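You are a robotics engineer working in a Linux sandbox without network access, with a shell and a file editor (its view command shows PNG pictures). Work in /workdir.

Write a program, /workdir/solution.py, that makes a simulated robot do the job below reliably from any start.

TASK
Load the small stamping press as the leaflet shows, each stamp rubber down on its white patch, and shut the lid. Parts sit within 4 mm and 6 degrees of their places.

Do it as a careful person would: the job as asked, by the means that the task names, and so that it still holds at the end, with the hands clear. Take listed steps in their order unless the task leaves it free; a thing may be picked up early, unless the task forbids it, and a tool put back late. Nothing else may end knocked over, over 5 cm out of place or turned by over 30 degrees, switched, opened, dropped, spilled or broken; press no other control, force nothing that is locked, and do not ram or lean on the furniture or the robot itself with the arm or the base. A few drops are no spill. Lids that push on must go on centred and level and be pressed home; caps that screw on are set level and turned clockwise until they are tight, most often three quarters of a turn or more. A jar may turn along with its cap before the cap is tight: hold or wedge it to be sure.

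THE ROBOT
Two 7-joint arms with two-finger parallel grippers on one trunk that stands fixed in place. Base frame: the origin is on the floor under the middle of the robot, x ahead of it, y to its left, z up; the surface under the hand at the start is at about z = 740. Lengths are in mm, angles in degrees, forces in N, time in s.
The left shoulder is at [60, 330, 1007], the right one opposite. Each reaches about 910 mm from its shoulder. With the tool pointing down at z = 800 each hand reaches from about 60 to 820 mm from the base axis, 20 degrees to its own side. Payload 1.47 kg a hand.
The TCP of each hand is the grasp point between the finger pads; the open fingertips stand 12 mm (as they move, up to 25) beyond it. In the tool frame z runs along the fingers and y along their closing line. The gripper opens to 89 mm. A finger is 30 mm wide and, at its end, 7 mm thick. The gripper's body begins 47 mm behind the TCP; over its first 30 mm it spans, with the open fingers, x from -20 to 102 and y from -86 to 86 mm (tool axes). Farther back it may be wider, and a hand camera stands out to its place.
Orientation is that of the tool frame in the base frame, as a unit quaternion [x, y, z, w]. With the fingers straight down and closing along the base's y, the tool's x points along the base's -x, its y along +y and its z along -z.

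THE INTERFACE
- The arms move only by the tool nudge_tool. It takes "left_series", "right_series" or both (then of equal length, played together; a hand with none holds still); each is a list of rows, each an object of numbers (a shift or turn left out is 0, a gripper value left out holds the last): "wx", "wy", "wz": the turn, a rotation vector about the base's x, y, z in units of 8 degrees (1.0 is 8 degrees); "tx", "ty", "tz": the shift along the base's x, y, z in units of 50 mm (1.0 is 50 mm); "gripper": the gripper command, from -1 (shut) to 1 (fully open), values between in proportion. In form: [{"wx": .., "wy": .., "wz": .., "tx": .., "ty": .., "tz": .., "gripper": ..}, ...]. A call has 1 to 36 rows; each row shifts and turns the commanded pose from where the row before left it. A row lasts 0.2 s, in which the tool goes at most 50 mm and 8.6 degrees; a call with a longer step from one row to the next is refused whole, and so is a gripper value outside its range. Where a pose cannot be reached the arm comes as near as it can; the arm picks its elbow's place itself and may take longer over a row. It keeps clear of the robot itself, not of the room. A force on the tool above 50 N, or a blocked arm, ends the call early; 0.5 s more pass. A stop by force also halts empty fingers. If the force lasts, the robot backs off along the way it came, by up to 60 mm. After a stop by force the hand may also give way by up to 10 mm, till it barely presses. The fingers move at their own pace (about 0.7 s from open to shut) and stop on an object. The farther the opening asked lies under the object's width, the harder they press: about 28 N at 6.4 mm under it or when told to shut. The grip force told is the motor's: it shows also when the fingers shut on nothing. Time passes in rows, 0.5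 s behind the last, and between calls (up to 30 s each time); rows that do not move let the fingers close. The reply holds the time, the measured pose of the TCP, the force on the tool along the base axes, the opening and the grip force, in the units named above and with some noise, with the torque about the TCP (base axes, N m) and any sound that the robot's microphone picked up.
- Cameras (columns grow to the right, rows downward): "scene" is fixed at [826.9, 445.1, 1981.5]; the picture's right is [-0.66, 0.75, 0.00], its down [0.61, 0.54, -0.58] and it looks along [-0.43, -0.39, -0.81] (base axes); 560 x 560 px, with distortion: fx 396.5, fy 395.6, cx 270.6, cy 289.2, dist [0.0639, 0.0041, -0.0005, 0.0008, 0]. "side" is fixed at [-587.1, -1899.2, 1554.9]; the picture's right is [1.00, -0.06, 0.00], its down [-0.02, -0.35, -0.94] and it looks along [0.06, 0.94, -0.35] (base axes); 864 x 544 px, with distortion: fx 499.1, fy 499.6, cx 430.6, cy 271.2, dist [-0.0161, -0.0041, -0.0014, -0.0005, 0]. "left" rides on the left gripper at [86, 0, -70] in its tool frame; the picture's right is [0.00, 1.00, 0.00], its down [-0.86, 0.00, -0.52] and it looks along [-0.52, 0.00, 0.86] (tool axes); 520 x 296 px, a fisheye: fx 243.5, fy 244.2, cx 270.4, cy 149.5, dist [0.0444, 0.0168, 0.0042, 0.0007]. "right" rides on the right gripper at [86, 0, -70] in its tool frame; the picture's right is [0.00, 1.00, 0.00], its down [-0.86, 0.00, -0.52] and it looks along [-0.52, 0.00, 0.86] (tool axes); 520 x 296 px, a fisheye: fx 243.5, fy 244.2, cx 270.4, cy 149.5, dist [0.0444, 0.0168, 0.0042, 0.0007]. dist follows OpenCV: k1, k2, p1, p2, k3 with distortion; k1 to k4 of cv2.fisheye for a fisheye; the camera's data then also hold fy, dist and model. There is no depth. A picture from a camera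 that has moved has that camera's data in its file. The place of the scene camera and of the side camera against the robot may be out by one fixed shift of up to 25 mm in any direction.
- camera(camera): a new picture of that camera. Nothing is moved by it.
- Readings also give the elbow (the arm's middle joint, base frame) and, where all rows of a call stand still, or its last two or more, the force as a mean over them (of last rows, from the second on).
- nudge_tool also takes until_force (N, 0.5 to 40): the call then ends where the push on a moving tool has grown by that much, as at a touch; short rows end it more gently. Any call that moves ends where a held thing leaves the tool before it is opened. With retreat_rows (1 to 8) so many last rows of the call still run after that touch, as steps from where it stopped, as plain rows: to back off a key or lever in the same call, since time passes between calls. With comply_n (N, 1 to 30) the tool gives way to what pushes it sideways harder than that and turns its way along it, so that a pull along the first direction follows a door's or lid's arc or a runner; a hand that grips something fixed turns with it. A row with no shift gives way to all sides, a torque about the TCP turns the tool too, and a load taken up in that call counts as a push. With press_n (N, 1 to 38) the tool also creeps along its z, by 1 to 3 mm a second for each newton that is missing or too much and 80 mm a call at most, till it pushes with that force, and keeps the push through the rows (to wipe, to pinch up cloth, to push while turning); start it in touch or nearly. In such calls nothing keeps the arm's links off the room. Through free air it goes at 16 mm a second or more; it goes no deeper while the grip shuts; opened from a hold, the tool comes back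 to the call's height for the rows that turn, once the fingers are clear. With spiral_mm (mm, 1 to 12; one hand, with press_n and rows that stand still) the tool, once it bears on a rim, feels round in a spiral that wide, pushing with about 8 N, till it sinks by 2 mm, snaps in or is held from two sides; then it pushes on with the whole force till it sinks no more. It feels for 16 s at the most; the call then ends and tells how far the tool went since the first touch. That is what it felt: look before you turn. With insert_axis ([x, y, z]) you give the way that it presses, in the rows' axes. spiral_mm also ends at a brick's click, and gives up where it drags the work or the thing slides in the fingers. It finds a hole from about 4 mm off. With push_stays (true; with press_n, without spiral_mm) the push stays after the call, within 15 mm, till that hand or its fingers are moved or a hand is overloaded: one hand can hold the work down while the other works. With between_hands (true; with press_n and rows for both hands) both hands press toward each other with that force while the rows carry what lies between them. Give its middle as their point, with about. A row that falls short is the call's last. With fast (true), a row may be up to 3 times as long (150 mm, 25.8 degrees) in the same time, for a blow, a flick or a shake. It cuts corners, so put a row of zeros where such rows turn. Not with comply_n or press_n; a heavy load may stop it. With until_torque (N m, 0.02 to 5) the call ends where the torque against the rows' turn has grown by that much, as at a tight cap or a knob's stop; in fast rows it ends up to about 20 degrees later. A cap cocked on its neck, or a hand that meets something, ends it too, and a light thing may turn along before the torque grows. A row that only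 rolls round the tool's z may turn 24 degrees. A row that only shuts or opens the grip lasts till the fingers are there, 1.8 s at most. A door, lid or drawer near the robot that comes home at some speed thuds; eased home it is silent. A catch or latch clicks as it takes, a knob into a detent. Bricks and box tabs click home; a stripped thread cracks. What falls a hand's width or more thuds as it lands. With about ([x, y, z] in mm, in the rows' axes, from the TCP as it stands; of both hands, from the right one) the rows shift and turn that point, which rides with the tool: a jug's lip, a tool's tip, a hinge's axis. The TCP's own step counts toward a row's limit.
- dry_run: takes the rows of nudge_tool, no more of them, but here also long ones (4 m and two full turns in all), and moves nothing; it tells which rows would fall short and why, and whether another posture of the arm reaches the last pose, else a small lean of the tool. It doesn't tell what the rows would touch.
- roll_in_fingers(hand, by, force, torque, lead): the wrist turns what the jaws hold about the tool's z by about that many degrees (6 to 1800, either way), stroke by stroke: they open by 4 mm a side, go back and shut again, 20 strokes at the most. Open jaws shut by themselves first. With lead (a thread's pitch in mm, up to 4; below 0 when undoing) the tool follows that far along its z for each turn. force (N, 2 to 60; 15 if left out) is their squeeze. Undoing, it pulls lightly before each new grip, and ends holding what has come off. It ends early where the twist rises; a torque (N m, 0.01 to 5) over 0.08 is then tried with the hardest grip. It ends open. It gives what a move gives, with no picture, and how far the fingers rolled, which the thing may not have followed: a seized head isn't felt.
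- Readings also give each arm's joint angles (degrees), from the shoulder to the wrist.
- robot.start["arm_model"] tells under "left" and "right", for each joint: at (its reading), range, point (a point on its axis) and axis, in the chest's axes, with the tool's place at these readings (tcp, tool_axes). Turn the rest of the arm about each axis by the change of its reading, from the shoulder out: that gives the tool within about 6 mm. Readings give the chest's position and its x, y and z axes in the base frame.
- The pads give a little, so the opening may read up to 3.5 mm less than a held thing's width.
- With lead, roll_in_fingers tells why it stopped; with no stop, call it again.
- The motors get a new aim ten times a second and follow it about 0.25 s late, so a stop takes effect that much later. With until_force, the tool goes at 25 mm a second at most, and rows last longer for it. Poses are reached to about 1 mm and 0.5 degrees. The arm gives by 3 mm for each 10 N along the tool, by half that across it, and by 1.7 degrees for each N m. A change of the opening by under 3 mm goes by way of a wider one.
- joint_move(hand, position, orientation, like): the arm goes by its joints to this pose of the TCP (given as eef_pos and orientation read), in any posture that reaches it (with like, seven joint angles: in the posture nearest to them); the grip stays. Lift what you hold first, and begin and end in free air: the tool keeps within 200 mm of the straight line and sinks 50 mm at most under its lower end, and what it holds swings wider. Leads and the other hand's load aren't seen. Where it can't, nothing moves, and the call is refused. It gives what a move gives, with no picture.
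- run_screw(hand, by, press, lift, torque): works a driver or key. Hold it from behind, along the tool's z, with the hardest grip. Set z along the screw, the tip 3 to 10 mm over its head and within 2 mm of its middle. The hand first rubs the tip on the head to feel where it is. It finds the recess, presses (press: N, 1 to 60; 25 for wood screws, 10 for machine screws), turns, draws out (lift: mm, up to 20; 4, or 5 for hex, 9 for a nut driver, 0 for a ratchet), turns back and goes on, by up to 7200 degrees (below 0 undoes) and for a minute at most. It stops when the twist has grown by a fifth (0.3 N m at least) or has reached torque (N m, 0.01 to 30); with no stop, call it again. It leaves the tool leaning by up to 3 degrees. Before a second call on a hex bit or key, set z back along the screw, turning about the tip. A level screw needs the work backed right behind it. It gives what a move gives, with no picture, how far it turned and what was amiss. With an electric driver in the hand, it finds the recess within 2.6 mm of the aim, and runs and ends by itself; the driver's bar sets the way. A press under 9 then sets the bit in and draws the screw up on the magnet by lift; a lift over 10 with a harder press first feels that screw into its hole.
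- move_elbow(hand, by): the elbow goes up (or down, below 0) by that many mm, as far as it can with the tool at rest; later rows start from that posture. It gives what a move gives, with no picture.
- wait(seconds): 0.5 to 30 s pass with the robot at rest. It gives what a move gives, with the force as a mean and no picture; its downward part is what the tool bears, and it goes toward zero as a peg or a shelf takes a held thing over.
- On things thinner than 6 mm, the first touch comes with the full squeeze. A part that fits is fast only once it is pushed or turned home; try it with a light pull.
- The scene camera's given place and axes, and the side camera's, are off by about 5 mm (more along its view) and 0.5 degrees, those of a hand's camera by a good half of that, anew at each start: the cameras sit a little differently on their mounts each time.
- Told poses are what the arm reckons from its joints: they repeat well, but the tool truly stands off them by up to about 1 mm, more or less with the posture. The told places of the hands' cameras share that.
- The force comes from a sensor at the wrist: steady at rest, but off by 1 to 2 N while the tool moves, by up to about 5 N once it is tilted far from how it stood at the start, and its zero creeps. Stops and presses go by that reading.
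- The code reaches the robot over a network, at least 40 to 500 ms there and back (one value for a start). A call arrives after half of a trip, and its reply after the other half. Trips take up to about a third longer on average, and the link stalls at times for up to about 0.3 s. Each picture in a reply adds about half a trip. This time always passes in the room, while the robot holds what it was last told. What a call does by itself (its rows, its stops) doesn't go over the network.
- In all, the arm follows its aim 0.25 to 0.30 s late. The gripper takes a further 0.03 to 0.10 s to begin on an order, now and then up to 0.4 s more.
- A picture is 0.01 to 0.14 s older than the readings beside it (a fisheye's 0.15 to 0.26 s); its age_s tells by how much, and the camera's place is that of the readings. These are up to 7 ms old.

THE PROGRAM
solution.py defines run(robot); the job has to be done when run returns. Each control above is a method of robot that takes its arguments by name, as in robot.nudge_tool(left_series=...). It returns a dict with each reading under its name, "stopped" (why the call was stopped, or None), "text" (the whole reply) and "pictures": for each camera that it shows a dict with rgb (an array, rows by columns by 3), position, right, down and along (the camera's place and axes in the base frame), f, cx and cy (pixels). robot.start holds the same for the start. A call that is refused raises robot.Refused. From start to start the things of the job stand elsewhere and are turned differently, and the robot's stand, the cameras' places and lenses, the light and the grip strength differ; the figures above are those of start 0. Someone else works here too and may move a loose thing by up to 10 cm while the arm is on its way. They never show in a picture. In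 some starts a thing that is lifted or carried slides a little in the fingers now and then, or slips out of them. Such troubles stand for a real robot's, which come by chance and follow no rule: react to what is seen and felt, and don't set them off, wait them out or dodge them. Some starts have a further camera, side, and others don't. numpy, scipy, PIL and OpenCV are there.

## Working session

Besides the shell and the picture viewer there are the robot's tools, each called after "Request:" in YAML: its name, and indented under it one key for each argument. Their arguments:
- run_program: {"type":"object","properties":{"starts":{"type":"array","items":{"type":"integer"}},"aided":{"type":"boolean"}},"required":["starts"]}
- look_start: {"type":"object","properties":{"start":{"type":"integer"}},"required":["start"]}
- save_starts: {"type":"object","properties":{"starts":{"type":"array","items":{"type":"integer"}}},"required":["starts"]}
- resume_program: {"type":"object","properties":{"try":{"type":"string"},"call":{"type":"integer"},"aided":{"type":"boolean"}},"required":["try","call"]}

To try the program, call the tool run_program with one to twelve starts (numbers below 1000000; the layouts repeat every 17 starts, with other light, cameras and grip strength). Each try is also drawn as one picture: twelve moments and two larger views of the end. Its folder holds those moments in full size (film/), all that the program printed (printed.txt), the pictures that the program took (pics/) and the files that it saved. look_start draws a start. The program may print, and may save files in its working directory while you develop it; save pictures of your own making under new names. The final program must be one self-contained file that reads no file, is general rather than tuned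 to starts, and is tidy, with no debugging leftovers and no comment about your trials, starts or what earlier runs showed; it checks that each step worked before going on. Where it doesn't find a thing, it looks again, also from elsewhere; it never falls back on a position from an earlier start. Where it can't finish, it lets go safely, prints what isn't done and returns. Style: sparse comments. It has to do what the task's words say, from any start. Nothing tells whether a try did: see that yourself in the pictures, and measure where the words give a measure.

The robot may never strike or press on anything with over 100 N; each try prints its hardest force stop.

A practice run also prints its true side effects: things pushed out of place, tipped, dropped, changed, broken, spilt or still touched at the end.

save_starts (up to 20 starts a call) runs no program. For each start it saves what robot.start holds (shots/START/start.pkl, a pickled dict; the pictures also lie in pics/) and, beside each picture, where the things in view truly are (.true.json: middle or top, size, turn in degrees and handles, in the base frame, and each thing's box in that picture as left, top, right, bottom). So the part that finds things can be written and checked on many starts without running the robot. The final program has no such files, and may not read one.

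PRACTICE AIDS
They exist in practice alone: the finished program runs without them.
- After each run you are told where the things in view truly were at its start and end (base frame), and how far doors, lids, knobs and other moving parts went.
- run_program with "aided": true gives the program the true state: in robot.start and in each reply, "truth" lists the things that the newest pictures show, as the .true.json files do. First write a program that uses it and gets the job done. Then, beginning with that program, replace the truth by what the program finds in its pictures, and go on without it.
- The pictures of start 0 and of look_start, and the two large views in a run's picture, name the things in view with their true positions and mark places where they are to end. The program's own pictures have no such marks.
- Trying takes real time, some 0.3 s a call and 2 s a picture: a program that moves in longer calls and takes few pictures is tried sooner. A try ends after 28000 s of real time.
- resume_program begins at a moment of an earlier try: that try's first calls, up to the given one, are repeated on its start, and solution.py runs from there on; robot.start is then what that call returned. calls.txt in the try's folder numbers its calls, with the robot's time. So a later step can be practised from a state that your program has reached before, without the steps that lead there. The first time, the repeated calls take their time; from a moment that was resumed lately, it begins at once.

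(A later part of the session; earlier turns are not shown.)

Request:
run_program:
  starts: [593,594,595,596,597,598,599,600]
  aided: true

```text
start 593: the program ran to its end; ended at 1996 s after 1102 calls; force stops 0; side effects: none; picture: runs/119_start593/film.png
truly, at the start (base frame, mm): small stamping press middle [562.0, -157.0, 749.0], turned 82.0 degrees; daisy rubber stamp middle [695.0, 262.0, 752.0], turned 90.0 degrees; butterfly rubber stamp middle [695.0, 198.0, 752.0], turned 90.0 degrees; star rubber stamp middle [696.0, 134.0, 752.0], turned 90.0 degrees; leaf rubber stamp middle [628.0, 270.0, 752.0], turned 90.0 degrees; heart rubber stamp middle [627.0, 222.0, 752.0], turned 90.0 degrees; greeting rubber stamp middle [628.0, 148.0, 752.0], turned 90.0 degrees; teal magnet middle [801.0, 213.0, 744.0], turned -4.0 degrees; teal magnet middle [538.0, 250.0, 752.0], turned -36.0 degrees; teal magnet middle [698.0, 320.0, 749.0], turned -60.0 degrees; teal magnet middle [467.0, 241.0, 746.0], turned -100.0 degrees; lilac card panel middle [596.0, -393.0, 803.0], turned -81.0 degrees; magnetic grid sheet middle [602.0, -433.0, 820.0], turned -81.0 degrees; thick foam pad middle [608.0, -472.0, 820.0], turned 99.0 degrees; small press lid middle [589.0, 31.0, 760.0], turned to 178.0 degrees (shut 0.0, open 178.0); stamp board middle [610.0, 200.0, 744.0], turned -90.0 degrees
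truly, at the end (base frame, mm): small stamping press middle [561.0, -156.0, 749.0], turned 82.0 degrees; daisy rubber stamp middle [532.0, -195.0, 754.0], turned -97.0 degrees; butterfly rubber stamp middle [527.0, -144.0, 754.0], turned -113.0 degrees; star rubber stamp middle [576.0, -148.0, 754.0], turned -98.0 degrees; leaf rubber stamp middle [587.0, -217.0, 754.0], turned -78.0 degrees; heart rubber stamp middle [593.0, -183.0, 754.0], turned -97.0 degrees; greeting rubber stamp middle [634.0, -186.0, 754.0], turned -97.0 degrees; teal magnet middle [540.0, -111.0, 753.0], turned -7.0 degrees; teal magnet middle [494.0, -138.0, 753.0], turned -98.0 degrees; teal magnet middle [486.0, -194.0, 753.0], turned -97.0 degrees; teal magnet middle [628.0, -123.0, 753.0], turned 173.0 degrees; lilac card panel middle [576.0, -180.0, 750.0], turned 82.0 degrees; magnetic grid sheet middle [560.0, -160.0, 749.0], turned 82.0 degrees; thick foam pad middle [561.0, -161.0, 746.0], turned 82.0 degrees; small press lid middle [561.0, -161.0, 761.0], turned to -0.2 degrees (shut 0.0, open 178.0); sheet holder middle [602.0, -433.0, 756.0], turned -81.0 degrees
truly, parts that move: small press lid turns from 0 (shut) to 178 (open) degrees: 178 at the start, -0.2 to 178 on the way, -0.2 at the end
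The press is loaded and shut.
fo1.6 gr0.7 li0.3 te0.5 te1.2 te0.4 te1.3 st1.0 bu2.1 da1.3 gr0.5 le0.4 he1.2 lid[-0.2] 454lost 458miss [hear 0] F180

start 594: the program ran to its end; ended at 1922 s after 1094 calls; force stops 0; side effects: none; picture: runs/119_start594/film.png
truly, at the start (base frame, mm): small stamping press middle [448.0, -65.0, 749.0], turned 74.0 degrees; daisy rubber stamp middle [695.0, 312.0, 752.0], turned 90.0 degrees; butterfly rubber stamp middle [695.0, 248.0, 752.0], turned 90.0 degrees; star rubber stamp middle [696.0, 184.0, 752.0], turned 90.0 degrees; leaf rubber stamp middle [628.0, 320.0, 752.0], turned 90.0 degrees; heart rubber stamp middle [627.0, 272.0, 752.0], turned 90.0 degrees; greeting rubber stamp middle [628.0, 198.0, 752.0], turned 90.0 degrees; teal magnet middle [594.0, 246.0, 752.0], turned -94.0 degrees; teal magnet middle [645.0, -36.0, 744.0], turned -112.0 degrees; teal magnet middle [539.0, 395.0, 744.0], turned -12.0 degrees; teal magnet middle [637.0, 137.0, 749.0], turned -156.0 degrees; lilac card panel middle [620.0, -346.0, 803.0], turned -95.0 degrees; magnetic grid sheet middle [617.0, -386.0, 820.0], turned -95.0 degrees; thick foam pad middle [613.0, -426.0, 820.0], turned 85.0 degrees; sheet holder middle [617.0, -386.0, 756.0], turned -95.0 degrees; small press lid middle [499.0, 117.0, 760.0], turned to 178.0 degrees (shut 0.0, open 178.0)
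truly, at the end (base frame, mm): small stamping press middle [449.0, -65.0, 749.0], turned 74.0 degrees; daisy rubber stamp middle [415.0, -99.0, 754.0], turned -107.0 degrees; butterfly rubber stamp middle [416.0, -47.0, 754.0], turned -121.0 degrees; star rubber stamp middle [465.0, -61.0, 754.0], turned -106.0 degrees; leaf rubber stamp middle [466.0, -130.0, 754.0], turned -86.0 degrees; heart rubber stamp middle [476.0, -96.0, 754.0], turned -105.0 degrees; greeting rubber stamp middle [516.0, -104.0, 754.0], turned -106.0 degrees; teal magnet middle [520.0, -41.0, 753.0], turned -16.0 degrees; teal magnet middle [384.0, -40.0, 753.0], turned -106.0 degrees; teal magnet middle [367.0, -92.0, 753.0], turned 73.0 degrees; teal magnet middle [435.0, -18.0, 754.0], turned 164.0 degrees; lilac card panel middle [460.0, -91.0, 750.0], turned 74.0 degrees; magnetic grid sheet middle [449.0, -68.0, 749.0], turned 74.0 degrees; thick foam pad middle [448.0, -68.0, 746.0], turned 74.0 degrees; small press lid middle [448.0, -70.0, 761.0], turned to -0.2 degrees (shut 0.0, open 178.0); cut-out holder middle [520.0, -55.0, 529.0], turned -90.0 degrees
truly, parts that move: small press lid turns from 0 (shut) to 178 (open) degrees: 178 at the start, -0.2 to 178 on the way, -0.2 at the end
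The press is loaded and shut.
fo0.4 gr1.1 li0.3 te2.6 te2.2 te0.9/t5 te2.6 st2.0 bu0.6 da1.9 gr1.5 le1.2 he0.7 lid[-0.2] 238slid 517lost 520miss 640miss 667miss [star 0] F180

start 595: the program ran to its end; ended at 1195 s after 778 calls; force stops 0; side effects: none; picture: runs/119_start595/film.png
truly, at the start (base frame, mm): small stamping press middle [484.0, 15.0, 749.0], turned 122.0 degrees; daisy rubber stamp middle [695.0, 362.0, 752.0], turned 90.0 degrees; butterfly rubber stamp middle [695.0, 298.0, 752.0], turned 90.0 degrees; star rubber stamp middle [696.0, 234.0, 752.0], turned 90.0 degrees; leaf rubber stamp middle [628.0, 370.0, 752.0], turned 90.0 degrees; heart rubber stamp middle [627.0, 322.0, 752.0], turned 90.0 degrees; greeting rubber stamp middle [628.0, 248.0, 752.0], turned 90.0 degrees; teal magnet middle [599.0, 461.0, 744.0], turned -16.0 degrees; teal magnet middle [710.0, 146.0, 744.0], turned -157.0 degrees; teal magnet middle [531.0, 410.0, 751.0], turned 55.0 degrees; teal magnet middle [775.0, 287.0, 744.0], turned -21.0 degrees; lilac card panel middle [619.0, -277.0, 803.0], turned -98.0 degrees; magnetic grid sheet middle [613.0, -316.0, 820.0], turned -98.0 degrees; thick foam pad middle [608.0, -356.0, 820.0], turned 82.0 degrees; small press lid middle [384.0, 176.0, 760.0], turned to 178.0 degrees (shut 0.0, open 178.0); stamp board middle [610.0, 300.0, 744.0], turned -90.0 degrees
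truly, at the end (base frame, mm): small stamping press middle [484.0, 15.0, 749.0], turned 122.0 degrees; daisy rubber stamp middle [486.0, -35.0, 754.0], turned -58.0 degrees; butterfly rubber stamp middle [449.0, 3.0, 754.0], turned -73.0 degrees; star rubber stamp middle [490.0, 30.0, 754.0], turned -58.0 degrees; leaf rubber stamp middle [543.0, -16.0, 754.0], turned -38.0 degrees; heart rubber stamp middle [525.0, 15.0, 754.0], turned -58.0 degrees; greeting rubber stamp middle [558.0, 39.0, 754.0], turned -59.0 degrees; teal magnet middle [515.0, 86.0, 753.0], turned 31.0 degrees; teal magnet middle [449.0, -61.0, 753.0], turned -58.0 degrees; teal magnet middle [439.0, 38.0, 753.0], turned -149.0 degrees; teal magnet middle [420.0, -14.0, 753.0], turned -58.0 degrees; lilac card panel middle [510.0, 7.0, 750.0], turned 122.0 degrees; magnetic grid sheet middle [486.0, 12.0, 749.0], turned 122.0 degrees; thick foam pad middle [486.0, 13.0, 746.0], turned 122.0 degrees; small press lid middle [486.0, 11.0, 761.0], turned to -0.2 degrees (shut 0.0, open 178.0); stamp board middle [610.0, 300.0, 744.0], turned -90.0 degrees
truly, parts that move: small press lid turns from 0 (shut) to 178 (open) degrees: 178 at the start, -0.2 to 178 on the way, -0.2 at the end
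The press is loaded and shut.
fo1.0 gr0.2 li1.1 te1.2 te1.4 te1.8 te2.9 st0.4 bu1.2 da0.5 gr1.3 le0.7 he1.2 lid[-0.2] 487miss [gree 0] 792miss F180

start 596: the program ran to its end; ended at 1147 s after 702 calls; force stops 0; side effects: none; picture: runs/119_start596/film.png
truly, at the start (base frame, mm): small stamping press middle [651.0, 10.0, 749.0], turned 151.0 degrees; daisy rubber stamp middle [745.0, 362.0, 752.0], turned 90.0 degrees; butterfly rubber stamp middle [745.0, 298.0, 752.0], turned 90.0 degrees; star rubber stamp middle [746.0, 234.0, 752.0], turned 90.0 degrees; leaf rubber stamp middle [678.0, 370.0, 752.0], turned 90.0 degrees; heart rubber stamp middle [677.0, 322.0, 752.0], turned 90.0 degrees; greeting rubber stamp middle [678.0, 248.0, 752.0], turned 90.0 degrees; teal magnet middle [695.0, 438.0, 744.0], turned -176.0 degrees; teal magnet middle [804.0, 289.0, 744.0], turned 93.0 degrees; teal magnet middle [511.0, 318.0, 744.0], turned 170.0 degrees; teal magnet middle [562.0, 440.0, 744.0], turned -29.0 degrees; lilac card panel middle [636.0, -300.0, 803.0], turned -86.0 degrees; magnetic grid sheet middle [639.0, -340.0, 820.0], turned -86.0 degrees; thick foam pad middle [642.0, -380.0, 820.0], turned 94.0 degrees; small press lid middle [486.0, 103.0, 760.0], turned to 178.0 degrees (shut 0.0, open 178.0); stamp board middle [660.0, 300.0, 744.0], turned -90.0 degrees
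truly, at the end (base frame, mm): small stamping press middle [651.0, 10.0, 749.0], turned 151.0 degrees; daisy rubber stamp middle [678.0, -32.0, 754.0], turned -29.0 degrees; butterfly rubber stamp middle [627.0, -19.0, 754.0], turned -43.0 degrees; star rubber stamp middle [649.0, 25.0, 754.0], turned -29.0 degrees; leaf rubber stamp middle [718.0, 12.0, 754.0], turned -9.0 degrees; heart rubber stamp middle [688.0, 29.0, 754.0], turned -29.0 degrees; greeting rubber stamp middle [705.0, 68.0, 754.0], turned -29.0 degrees; teal magnet middle [600.0, 6.0, 753.0], turned -118.0 degrees; teal magnet middle [644.0, 85.0, 753.0], turned 61.0 degrees; teal magnet middle [610.0, -47.0, 753.0], turned 152.0 degrees; teal magnet middle [659.0, -75.0, 753.0], turned -28.0 degrees; lilac card panel middle [679.0, 15.0, 750.0], turned 151.0 degrees; magnetic grid sheet middle [655.0, 7.0, 749.0], turned 151.0 degrees; thick foam pad middle [654.0, 8.0, 746.0], turned 151.0 degrees; small press lid middle [656.0, 8.0, 761.0], turned to -0.2 degrees (shut 0.0, open 178.0); press leaflet middle [905.0, 15.0, 873.0], turned -90.0 degrees
truly, parts that move: small press lid turns from 0 (shut) to 178 (open) degrees: 178 at the start, -0.2 to 178 on the way, -0.2 at the end
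The press is loaded and shut.
fo0.3 gr1.6 li0.6 te1.7 te1.2 te1.7 te1.1 st1.1 bu1.0 da0.9 gr0.6 le1.1 he0.9 lid[-0.2] [hear 0] F180

start 597: the program ran to its end; ended at 1652 s after 911 calls; force stops 0; side effects: none; picture: runs/119_start597/film.png
truly, at the start (base frame, mm): small stamping press middle [616.0, -41.0, 749.0], turned 89.0 degrees; daisy rubber stamp middle [695.0, 362.0, 752.0], turned 90.0 degrees; butterfly rubber stamp middle [695.0, 298.0, 752.0], turned 90.0 degrees; star rubber stamp middle [696.0, 234.0, 752.0], turned 90.0 degrees; leaf rubber stamp middle [628.0, 370.0, 752.0], turned 90.0 degrees; heart rubber stamp middle [627.0, 322.0, 752.0], turned 90.0 degrees; greeting rubber stamp middle [628.0, 248.0, 752.0], turned 90.0 degrees; teal magnet middle [712.0, 426.0, 744.0], turned -147.0 degrees; teal magnet middle [764.0, 394.0, 744.0], turned 95.0 degrees; teal magnet middle [779.0, 452.0, 744.0], turned -35.0 degrees; teal magnet middle [459.0, 56.0, 744.0], turned 54.0 degrees; lilac card panel middle [601.0, -278.0, 803.0], turned -108.0 degrees; magnetic grid sheet middle [589.0, -317.0, 820.0], turned -108.0 degrees; thick foam pad middle [577.0, -355.0, 820.0], turned 72.0 degrees; sheet holder middle [589.0, -317.0, 756.0], turned -108.0 degrees; small press lid middle [619.0, 148.0, 760.0], turned to 178.0 degrees (shut 0.0, open 178.0)
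truly, at the end (base frame, mm): small stamping press middle [616.0, -41.0, 749.0], turned 89.0 degrees; daisy rubber stamp middle [589.0, -84.0, 754.0], turned -46.0 degrees; butterfly rubber stamp middle [579.0, -33.0, 754.0], turned -105.0 degrees; star rubber stamp middle [629.0, -32.0, 754.0], turned -90.0 degrees; leaf rubber stamp middle [650.0, -99.0, 754.0], turned -71.0 degrees; heart rubber stamp middle [650.0, -66.0, 754.0], turned -90.0 degrees; greeting rubber stamp middle [691.0, -63.0, 754.0], turned -91.0 degrees; teal magnet middle [545.0, -88.0, 753.0], turned -91.0 degrees; teal magnet middle [545.0, -33.0, 753.0], turned 90.0 degrees; teal magnet middle [589.0, 2.0, 753.0], turned -1.0 degrees; teal magnet middle [681.0, 2.0, 753.0], turned -1.0 degrees; lilac card panel middle [633.0, -62.0, 750.0], turned 89.0 degrees; magnetic grid sheet middle [616.0, -45.0, 749.0], turned 89.0 degrees; thick foam pad middle [615.0, -45.0, 746.0], turned 89.0 degrees; small press lid middle [616.0, -46.0, 761.0], turned to -0.2 degrees (shut 0.0, open 178.0); press leaflet middle [850.0, 46.0, 873.0], turned -90.0 degrees
truly, parts that move: small press lid turns from 0 (shut) to 178 (open) degrees: 178 at the start, -0.2 to 178 on the way, -0.2 at the end
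The press is loaded and shut.
fo1.1 gr0.5 li1.0 te1.6 te2.1 te1.3/t2 te2.6 st0.8 bu0.4 da2.2/y45 gr2.3 le1.2 he2.3 lid[-0.2] 452miss [dais 0] 1307miss FNone

start 598: the program ran to its end; ended at 1471 s after 895 calls; force stops 0; side effects: none; picture: runs/119_start598/film.png
truly, at the start (base frame, mm): small stamping press middle [501.0, -25.0, 749.0], turned 129.0 degrees; daisy rubber stamp middle [695.0, 362.0, 752.0], turned 90.0 degrees; butterfly rubber stamp middle [695.0, 298.0, 752.0], turned 90.0 degrees; star rubber stamp middle [697.0, 234.0, 752.0], turned 90.0 degrees; leaf rubber stamp middle [628.0, 370.0, 752.0], turned 90.0 degrees; heart rubber stamp middle [628.0, 322.0, 752.0], turned 90.0 degrees; greeting rubber stamp middle [628.0, 248.0, 752.0], turned 90.0 degrees; teal magnet middle [472.0, 434.0, 744.0], turned 150.0 degrees; teal magnet middle [580.0, 421.0, 744.0], turned -23.0 degrees; teal magnet middle [698.0, 106.0, 744.0], turned -117.0 degrees; teal magnet middle [438.0, 375.0, 744.0], turned -105.0 degrees; lilac card panel middle [581.0, -286.0, 803.0], turned -93.0 degrees; magnetic grid sheet middle [579.0, -326.0, 820.0], turned -93.0 degrees; thick foam pad middle [577.0, -366.0, 820.0], turned 87.0 degrees; sheet holder middle [579.0, -326.0, 756.0], turned -93.0 degrees; small press lid middle [382.0, 122.0, 760.0], turned to 178.0 degrees (shut 0.0, open 178.0)
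truly, at the end (base frame, mm): small stamping press middle [501.0, -25.0, 749.0], turned 129.0 degrees; daisy rubber stamp middle [511.0, -73.0, 754.0], turned -51.0 degrees; butterfly rubber stamp middle [468.0, -42.0, 754.0], turned -66.0 degrees; star rubber stamp middle [507.0, -9.0, 754.0], turned -51.0 degrees; leaf rubber stamp middle [564.0, -49.0, 754.0], turned -30.0 degrees; heart rubber stamp middle [542.0, -21.0, 754.0], turned -50.0 degrees; greeting rubber stamp middle [572.0, 6.0, 754.0], turned -51.0 degrees; teal magnet middle [476.0, -105.0, 753.0], turned 129.0 degrees; teal magnet middle [522.0, 48.0, 753.0], turned 39.0 degrees; teal magnet middle [454.0, -8.0, 753.0], turned -141.0 degrees; teal magnet middle [442.0, -65.0, 753.0], turned -51.0 degrees; lilac card panel middle [528.0, -31.0, 750.0], turned 129.0 degrees; magnetic grid sheet middle [504.0, -29.0, 749.0], turned 129.0 degrees; thick foam pad middle [504.0, -29.0, 746.0], turned 129.0 degrees; small press lid middle [504.0, -29.0, 761.0], turned to -0.2 degrees (shut 0.0, open 178.0); sheet holder middle [579.0, -326.0, 756.0], turned -93.0 degrees
truly, parts that move: small press lid turns from 0 (shut) to 178 (open) degrees: 178 at the start, -0.2 to 178 on the way, -0.2 at the end
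The press is loaded and shut.
fo1.5 gr1.5 li0.9 te1.5 te2.4 te1.9 te2.0 st2.3 bu1.1 da1.9 gr2.2 le1.7 he0.5 lid[-0.2] 223slid 318slid 670miss [gree 0] F180

start 599: the program ran to its end; ended at 1183 s after 703 calls; force stops 0; side effects: none; picture: runs/119_start599/film.png
truly, at the start (base frame, mm): small stamping press middle [579.0, -95.0, 749.0], turned 160.0 degrees; daisy rubber stamp middle [745.0, 262.0, 752.0], turned 90.0 degrees; butterfly rubber stamp middle [745.0, 198.0, 752.0], turned 90.0 degrees; star rubber stamp middle [746.0, 134.0, 752.0], turned 90.0 degrees; leaf rubber stamp middle [678.0, 270.0, 752.0], turned 90.0 degrees; heart rubber stamp middle [677.0, 222.0, 752.0], turned 90.0 degrees; greeting rubber stamp middle [678.0, 148.0, 752.0], turned 90.0 degrees; teal magnet middle [490.0, 216.0, 744.0], turned -36.0 degrees; teal magnet middle [818.0, 175.0, 744.0], turned -98.0 degrees; teal magnet middle [596.0, 347.0, 744.0], turned -79.0 degrees; teal magnet middle [520.0, 339.0, 744.0], turned -15.0 degrees; lilac card panel middle [698.0, -392.0, 803.0], turned -96.0 degrees; magnetic grid sheet middle [693.0, -432.0, 820.0], turned -96.0 degrees; thick foam pad middle [689.0, -472.0, 820.0], turned 84.0 degrees; small press lid middle [400.0, -31.0, 760.0], turned to 178.0 degrees (shut 0.0, open 178.0); stamp board middle [660.0, 200.0, 744.0], turned -90.0 degrees
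truly, at the end (base frame, mm): small stamping press middle [579.0, -95.0, 749.0], turned 160.0 degrees; daisy rubber stamp middle [611.0, -134.0, 754.0], turned -19.0 degrees; butterfly rubber stamp middle [559.0, -128.0, 754.0], turned -35.0 degrees; star rubber stamp middle [574.0, -81.0, 754.0], turned -20.0 degrees; leaf rubber stamp middle [644.0, -83.0, 754.0], turned 1.0 degrees; heart rubber stamp middle [612.0, -70.0, 754.0], turned -19.0 degrees; greeting rubber stamp middle [622.0, -30.0, 754.0], turned -20.0 degrees; teal magnet middle [599.0, -177.0, 753.0], turned -19.0 degrees; teal magnet middle [530.0, -106.0, 753.0], turned -110.0 degrees; teal magnet middle [560.0, -22.0, 753.0], turned -110.0 degrees; teal magnet middle [549.0, -159.0, 753.0], turned -20.0 degrees; lilac card panel middle [605.0, -86.0, 750.0], turned 160.0 degrees; magnetic grid sheet middle [583.0, -97.0, 749.0], turned 160.0 degrees; thick foam pad middle [582.0, -96.0, 746.0], turned 160.0 degrees; small press lid middle [583.0, -97.0, 761.0], turned to -0.2 degrees (shut 0.0, open 178.0); press leaflet middle [911.0, -90.0, 873.0], turned -88.0 degrees
truly, parts that move: small press lid turns from 0 (shut) to 178 (open) degrees: 178 at the start, -0.2 to 178 on the way, -0.2 at the end
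The press is loaded and shut.
fo0.3 gr1.1 li0.7 te1.6 te1.8 te0.9 te1.5 st1.4 bu0.7 da1.4 gr1.2 le0.7 he0.5 lid[-0.2] [hear 0] F180

start 600: the program ran to its end; ended at 1420 s after 870 calls; force stops 0; side effects: none; picture: runs/119_start600/film.png
truly, at the start (base frame, mm): small stamping press middle [678.0, -73.0, 749.0], turned -90.0 degrees; daisy rubber stamp middle [745.0, 262.0, 752.0], turned 90.0 degrees; butterfly rubber stamp middle [745.0, 198.0, 752.0], turned 90.0 degrees; star rubber stamp middle [746.0, 134.0, 752.0], turned 90.0 degrees; leaf rubber stamp middle [678.0, 270.0, 752.0], turned 90.0 degrees; heart rubber stamp middle [677.0, 222.0, 752.0], turned 90.0 degrees; greeting rubber stamp middle [678.0, 148.0, 752.0], turned 90.0 degrees; teal magnet middle [707.0, 355.0, 744.0], turned -148.0 degrees; teal magnet middle [523.0, 306.0, 744.0], turned -122.0 degrees; teal magnet middle [800.0, 170.0, 746.0], turned -96.0 degrees; teal magnet middle [552.0, 90.0, 751.0], turned 95.0 degrees; lilac card panel middle [639.0, -412.0, 803.0], turned -78.0 degrees; magnetic grid sheet middle [648.0, -451.0, 820.0], turned -78.0 degrees; thick foam pad middle [657.0, -490.0, 820.0], turned 102.0 degrees; small press lid middle [678.0, -262.0, 760.0], turned to 178.0 degrees (shut 0.0, open 178.0); sheet holder middle [648.0, -451.0, 756.0], turned -78.0 degrees
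truly, at the end (base frame, mm): small stamping press middle [677.0, -73.0, 749.0], turned -90.0 degrees; daisy rubber stamp middle [701.0, -30.0, 754.0], turned 90.0 degrees; butterfly rubber stamp middle [715.0, -80.0, 754.0], turned 75.0 degrees; star rubber stamp middle [665.0, -80.0, 754.0], turned 163.0 degrees; leaf rubber stamp middle [644.0, -16.0, 754.0], turned 110.0 degrees; heart rubber stamp middle [644.0, -49.0, 754.0], turned 90.0 degrees; greeting rubber stamp middle [601.0, -54.0, 754.0], turned 89.0 degrees; teal magnet middle [748.0, -25.0, 753.0], turned 90.0 degrees; teal magnet middle [748.0, -79.0, 753.0], turned 90.0 degrees; teal magnet middle [615.0, -115.0, 753.0], turned 0.0 degrees; teal magnet middle [705.0, -115.0, 753.0], turned -180.0 degrees; lilac card panel middle [661.0, -51.0, 750.0], turned -90.0 degrees; magnetic grid sheet middle [678.0, -69.0, 749.0], turned -90.0 degrees; thick foam pad middle [677.0, -70.0, 746.0], turned -90.0 degrees; small press lid middle [677.0, -68.0, 761.0], turned to -0.2 degrees (shut 0.0, open 178.0); press leaflet middle [905.0, -85.0, 873.0], turned -90.0 degrees
truly, parts that move: small press lid turns from 0 (shut) to 178 (open) degrees: 178 at the start, -0.2 to 178 on the way, -0.2 at the end
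The press is loaded and shut.
fo0.5 gr1.1 li2.1 te2.1 te2.5 te1.2 te1.2 st2.9/y73 bu1.2 da0.6 gr0.5 le1.0 he2.1 lid[-0.2] 440miss [star 0] F180
```

```bash
cd /workdir && sh final.sh && python3 dev/lint.py; grep -n "TRACE\|truth\|open(\|FLIP" solution.py; diff /tmp/solution_final_e.py solution.py; awk 'length>120' solution.py | wc -l; cp solution.py /tmp/solution_final_f.py
```

```text
2263 solution.py
once: ['__add__', '__matmul__']
undefined: {'trouble'}
doubt 863 unused {'views', 'pose'}
templates 921 unused {'close'}
templates 945 unused {'close'}
attr never read: set()
821c821
<     least_match, least_fit, rolls, tip_gap = 0.55, 0.55, (0,), 2.0
---
>     least_match, least_fit, rolls, tilts, tip_gap = 0.55, 0.55, (0,), (10, 12), 2.0
825a826
>         self.sides = [self]
873a875
>         self.sides.append(Rubber(self))
901a904,928
> class Rubber(Kind):
>     """A stamp that lies rubber up."""
>     least_match, tilts = 0.78, (1, 1)
> 
>     def __init__(self, stamp):
>         super().__init__(stamp.name, stamp.shape, stamp.grips, stamp.symmetry)
>         self.stamp = stamp
> 
>     @staticmethod
>     def features(view):
>         return ramp(view.hue[..., 0], 0.22, 0.5)
> 
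>     def spot(self, view, near, radius, close=False):
>         """A plain red shape tells less than a picture does."""
>         return [(0.8 * score, pose) for score, pose in super().spot(view, near, radius, close)]
> 
>     @cache
>     def templates(self, close):
>         weight = cv2.dilate(self.stamp.body, cv2.getStructuringElement(cv2.MORPH_ELLIPSE, (65, 65)))
>         return weight.astype(np.float32), cv2.GaussianBlur(self.stamp.body.astype(np.float32), (0, 0), 8)
> 
>     def marks(self, view, pose, reach):
>         return [find_edges(view, pose, self.stamp.edges[0], self.features(view), reach, 0.1)]
> 
> 
903c930
<     least_match, rolls, tip_gap = 0.5, (0, 90, -90), 3.0
---
>     least_match, rolls, tilts, tip_gap = 0.5, (0, 90, -90), (1, 12), 3.0
969a997
> GREETING.tilts = 2.5, 12
995,996c1023
<         freedom = 5, 5, 6, {MAGNET: 1, GREETING: 2.5}.get(kind, 10), 12, 10
<         fits = [fit_marks(views, start, kind.marks, freedom, (8, 4, 2, 2)) for start in starts]
---
>         fits = [fit_marks(views, start, kind.marks, (5, 5, 6, *kind.tilts, 10), (8, 4, 2, 2)) for start in starts]
1126a1154,1157
>     def upturned(self):
>         return isinstance(self.kind, Rubber)
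> 
>     @property
1641c1672
<             raise Trouble("the lid is out of reach")
---
>             raise Miss("the lid is out of reach")
1738,1739c1769,1770
<     def loose(self, kind=None):
<         return [part for part in self.known if part not in self.placed.values() and kind in (None, part.kind)]
---
>     def loose(self, *kinds):
>         return [part for part in self.known if part not in self.placed.values() and (part.kind in kinds or not kinds)]
1774c1805
<     def spot(self, view, near, radius):
---
>     def spot(self, view, near, radius, also=()):
1777c1808
<         for kind in dict.fromkeys(place.kind for place in PLACES if place not in self.placed):
---
>         for kind in dict.fromkeys([*(place.kind for place in PLACES if place not in self.placed), *also]):
1791c1822
<     def look_around(self, point, turn=180):
---
>     def look_around(self, point, turn=180, also=()):
1794c1825
<             self.spot(view, point, 230)
---
>             self.spot(view, point, 230, also)
1852,1853c1883,1884
<             if self.loose(kind):
<                 part = max(self.loose(kind), key=promise)
---
>             if self.loose(*kind.sides):
>                 part = max(self.loose(*kind.sides), key=promise)
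1857c1888
<                 self.mistaken.append((kind, part.pose.p))
---
>                 self.mistaken.append((part.kind, part.pose.p))
1859c1890
<                     self.look_around(part.pose.p)
---
>                     self.look_around(part.pose.p, also=kind.sides)
1863c1894
<                 self.look_around(spot, 180 if step % 2 else 110)
---
>                 self.look_around(spot, 180 if step % 2 else 110, kind.sides)
1890c1921
<     def plan(self, part, goals, grips=None):
---
>     def plan(self, part, goals, grips=None, arms=None):
1910c1941
<             for rank, arm in enumerate(self.bench.arms_for(part.pose.p)):
---
>             for rank, arm in enumerate(arms or self.bench.arms_for(part.pose.p)):
1919c1950
<         for height in (max(783, start[2] + 15), 835):
---
>         for height in (max(783, start[2] + 15, end[2] + 25), 835):
2029c2060
<     def set_aside(self, part, near, suits=lambda moved: True):
---
>     def set_aside(self, part, near, suits=lambda moved: True, turns=(0, 90, -90)):
2032c2063
<             goals = [Pose(spot + Z * (6 if part.on_side else 4), rot(Z, turn) @ lying) for turn in (0, 90, -90)]
---
>             goals = [Pose(spot + Z * (6 if part.on_side else 4), rot(Z, turn) @ lying) for turn in turns]
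2050a2082,2116
>     def turning(self, part):
>         """A move that takes a stamp with the hand leaning one way and lets it go leaning the other way, or None.
>         The right arm cannot lean that far across the body."""
>         for spot in itertools.islice(self.clearings(part.pose.p), 3):
>             for closing in np.add.outer(part.kind.grips, (0, 180)).flat:
>                 past_upright = rot(Z, part.pose.yaw + closing + 90) @ rot(Y, 110) @ rot(Z, 90 - closing)
>                 goals = [Pose(spot + Z * 37, rot(Z, turn) @ past_upright) for turn in (-10, 10, -40, 40)]
>                 if move := self.plan(part, goals, [part.grip(closing, -42)], [self.bench.left]):
>                     return move
>         return None
> 
>     def brush(self, point, way):
>         """Passes the fingertips over the point, which lays down a stamp that has come to stand on its edge."""
>         for arm, turn in itertools.product(self.bench.arms_for(point), (90, -90)):
>             start = Pose(point - 26 * way + Z * (tip_reach(0) + 10), rot(Z, heading(way) + turn) @ DOWN)
>             if plan := arm.plan([start + Z * 50, start, start + 45 * way], 0):
>                 arm.grip(0)
>                 arm.travel(start + Z * 50, plan[1])
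>                 if not arm.follow(start, speed=25, guard=3):
>                     arm.follow(start + 45 * way, speed=25, guard=3)
>                 arm.follow(arm.aim + Z * 50)
>                 return
> 
>     def turn_over(self, part):
>         """A stamp that lies rubber up is brought into the open first, as the leaning hand needs room."""
>         in_the_open = np.linalg.norm(part.pose.p - self.board) > 220 and not part.blocked
>         if not (move := in_the_open and self.turning(part)):
>             return self.set_aside(part, vec(480, 250, 0), turns=(50, -70, 140))
>         self.shift(part, move)
>         way = unit(part.pose.R[:, 2] * (1, 1, 0))
>         part.kind, part.pose = part.kind.stamp, Pose.flat(*part.pose.p[:2], TABLE + 4, part.pose.yaw)
>         self.brush(part.pose.p, way)
>         part.pose += 15 * way
>         return True
> 
2131c2197
<                 awkward = self.covered(part) or part.on_side or part.tilted or part.blocked
---
>                 awkward = self.covered(part) or part.on_side or part.upturned or part.tilted or part.blocked
2143c2209,2210
<                 elif not self.covered(part) and (self.topple(part) if part.on_side else self.relay(part, goals)):
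---
>                 elif not self.covered(part) and (self.topple(part) if part.on_side else
>                                                  self.turn_over(part) if part.upturned else self.relay(part, goals)):
0
```

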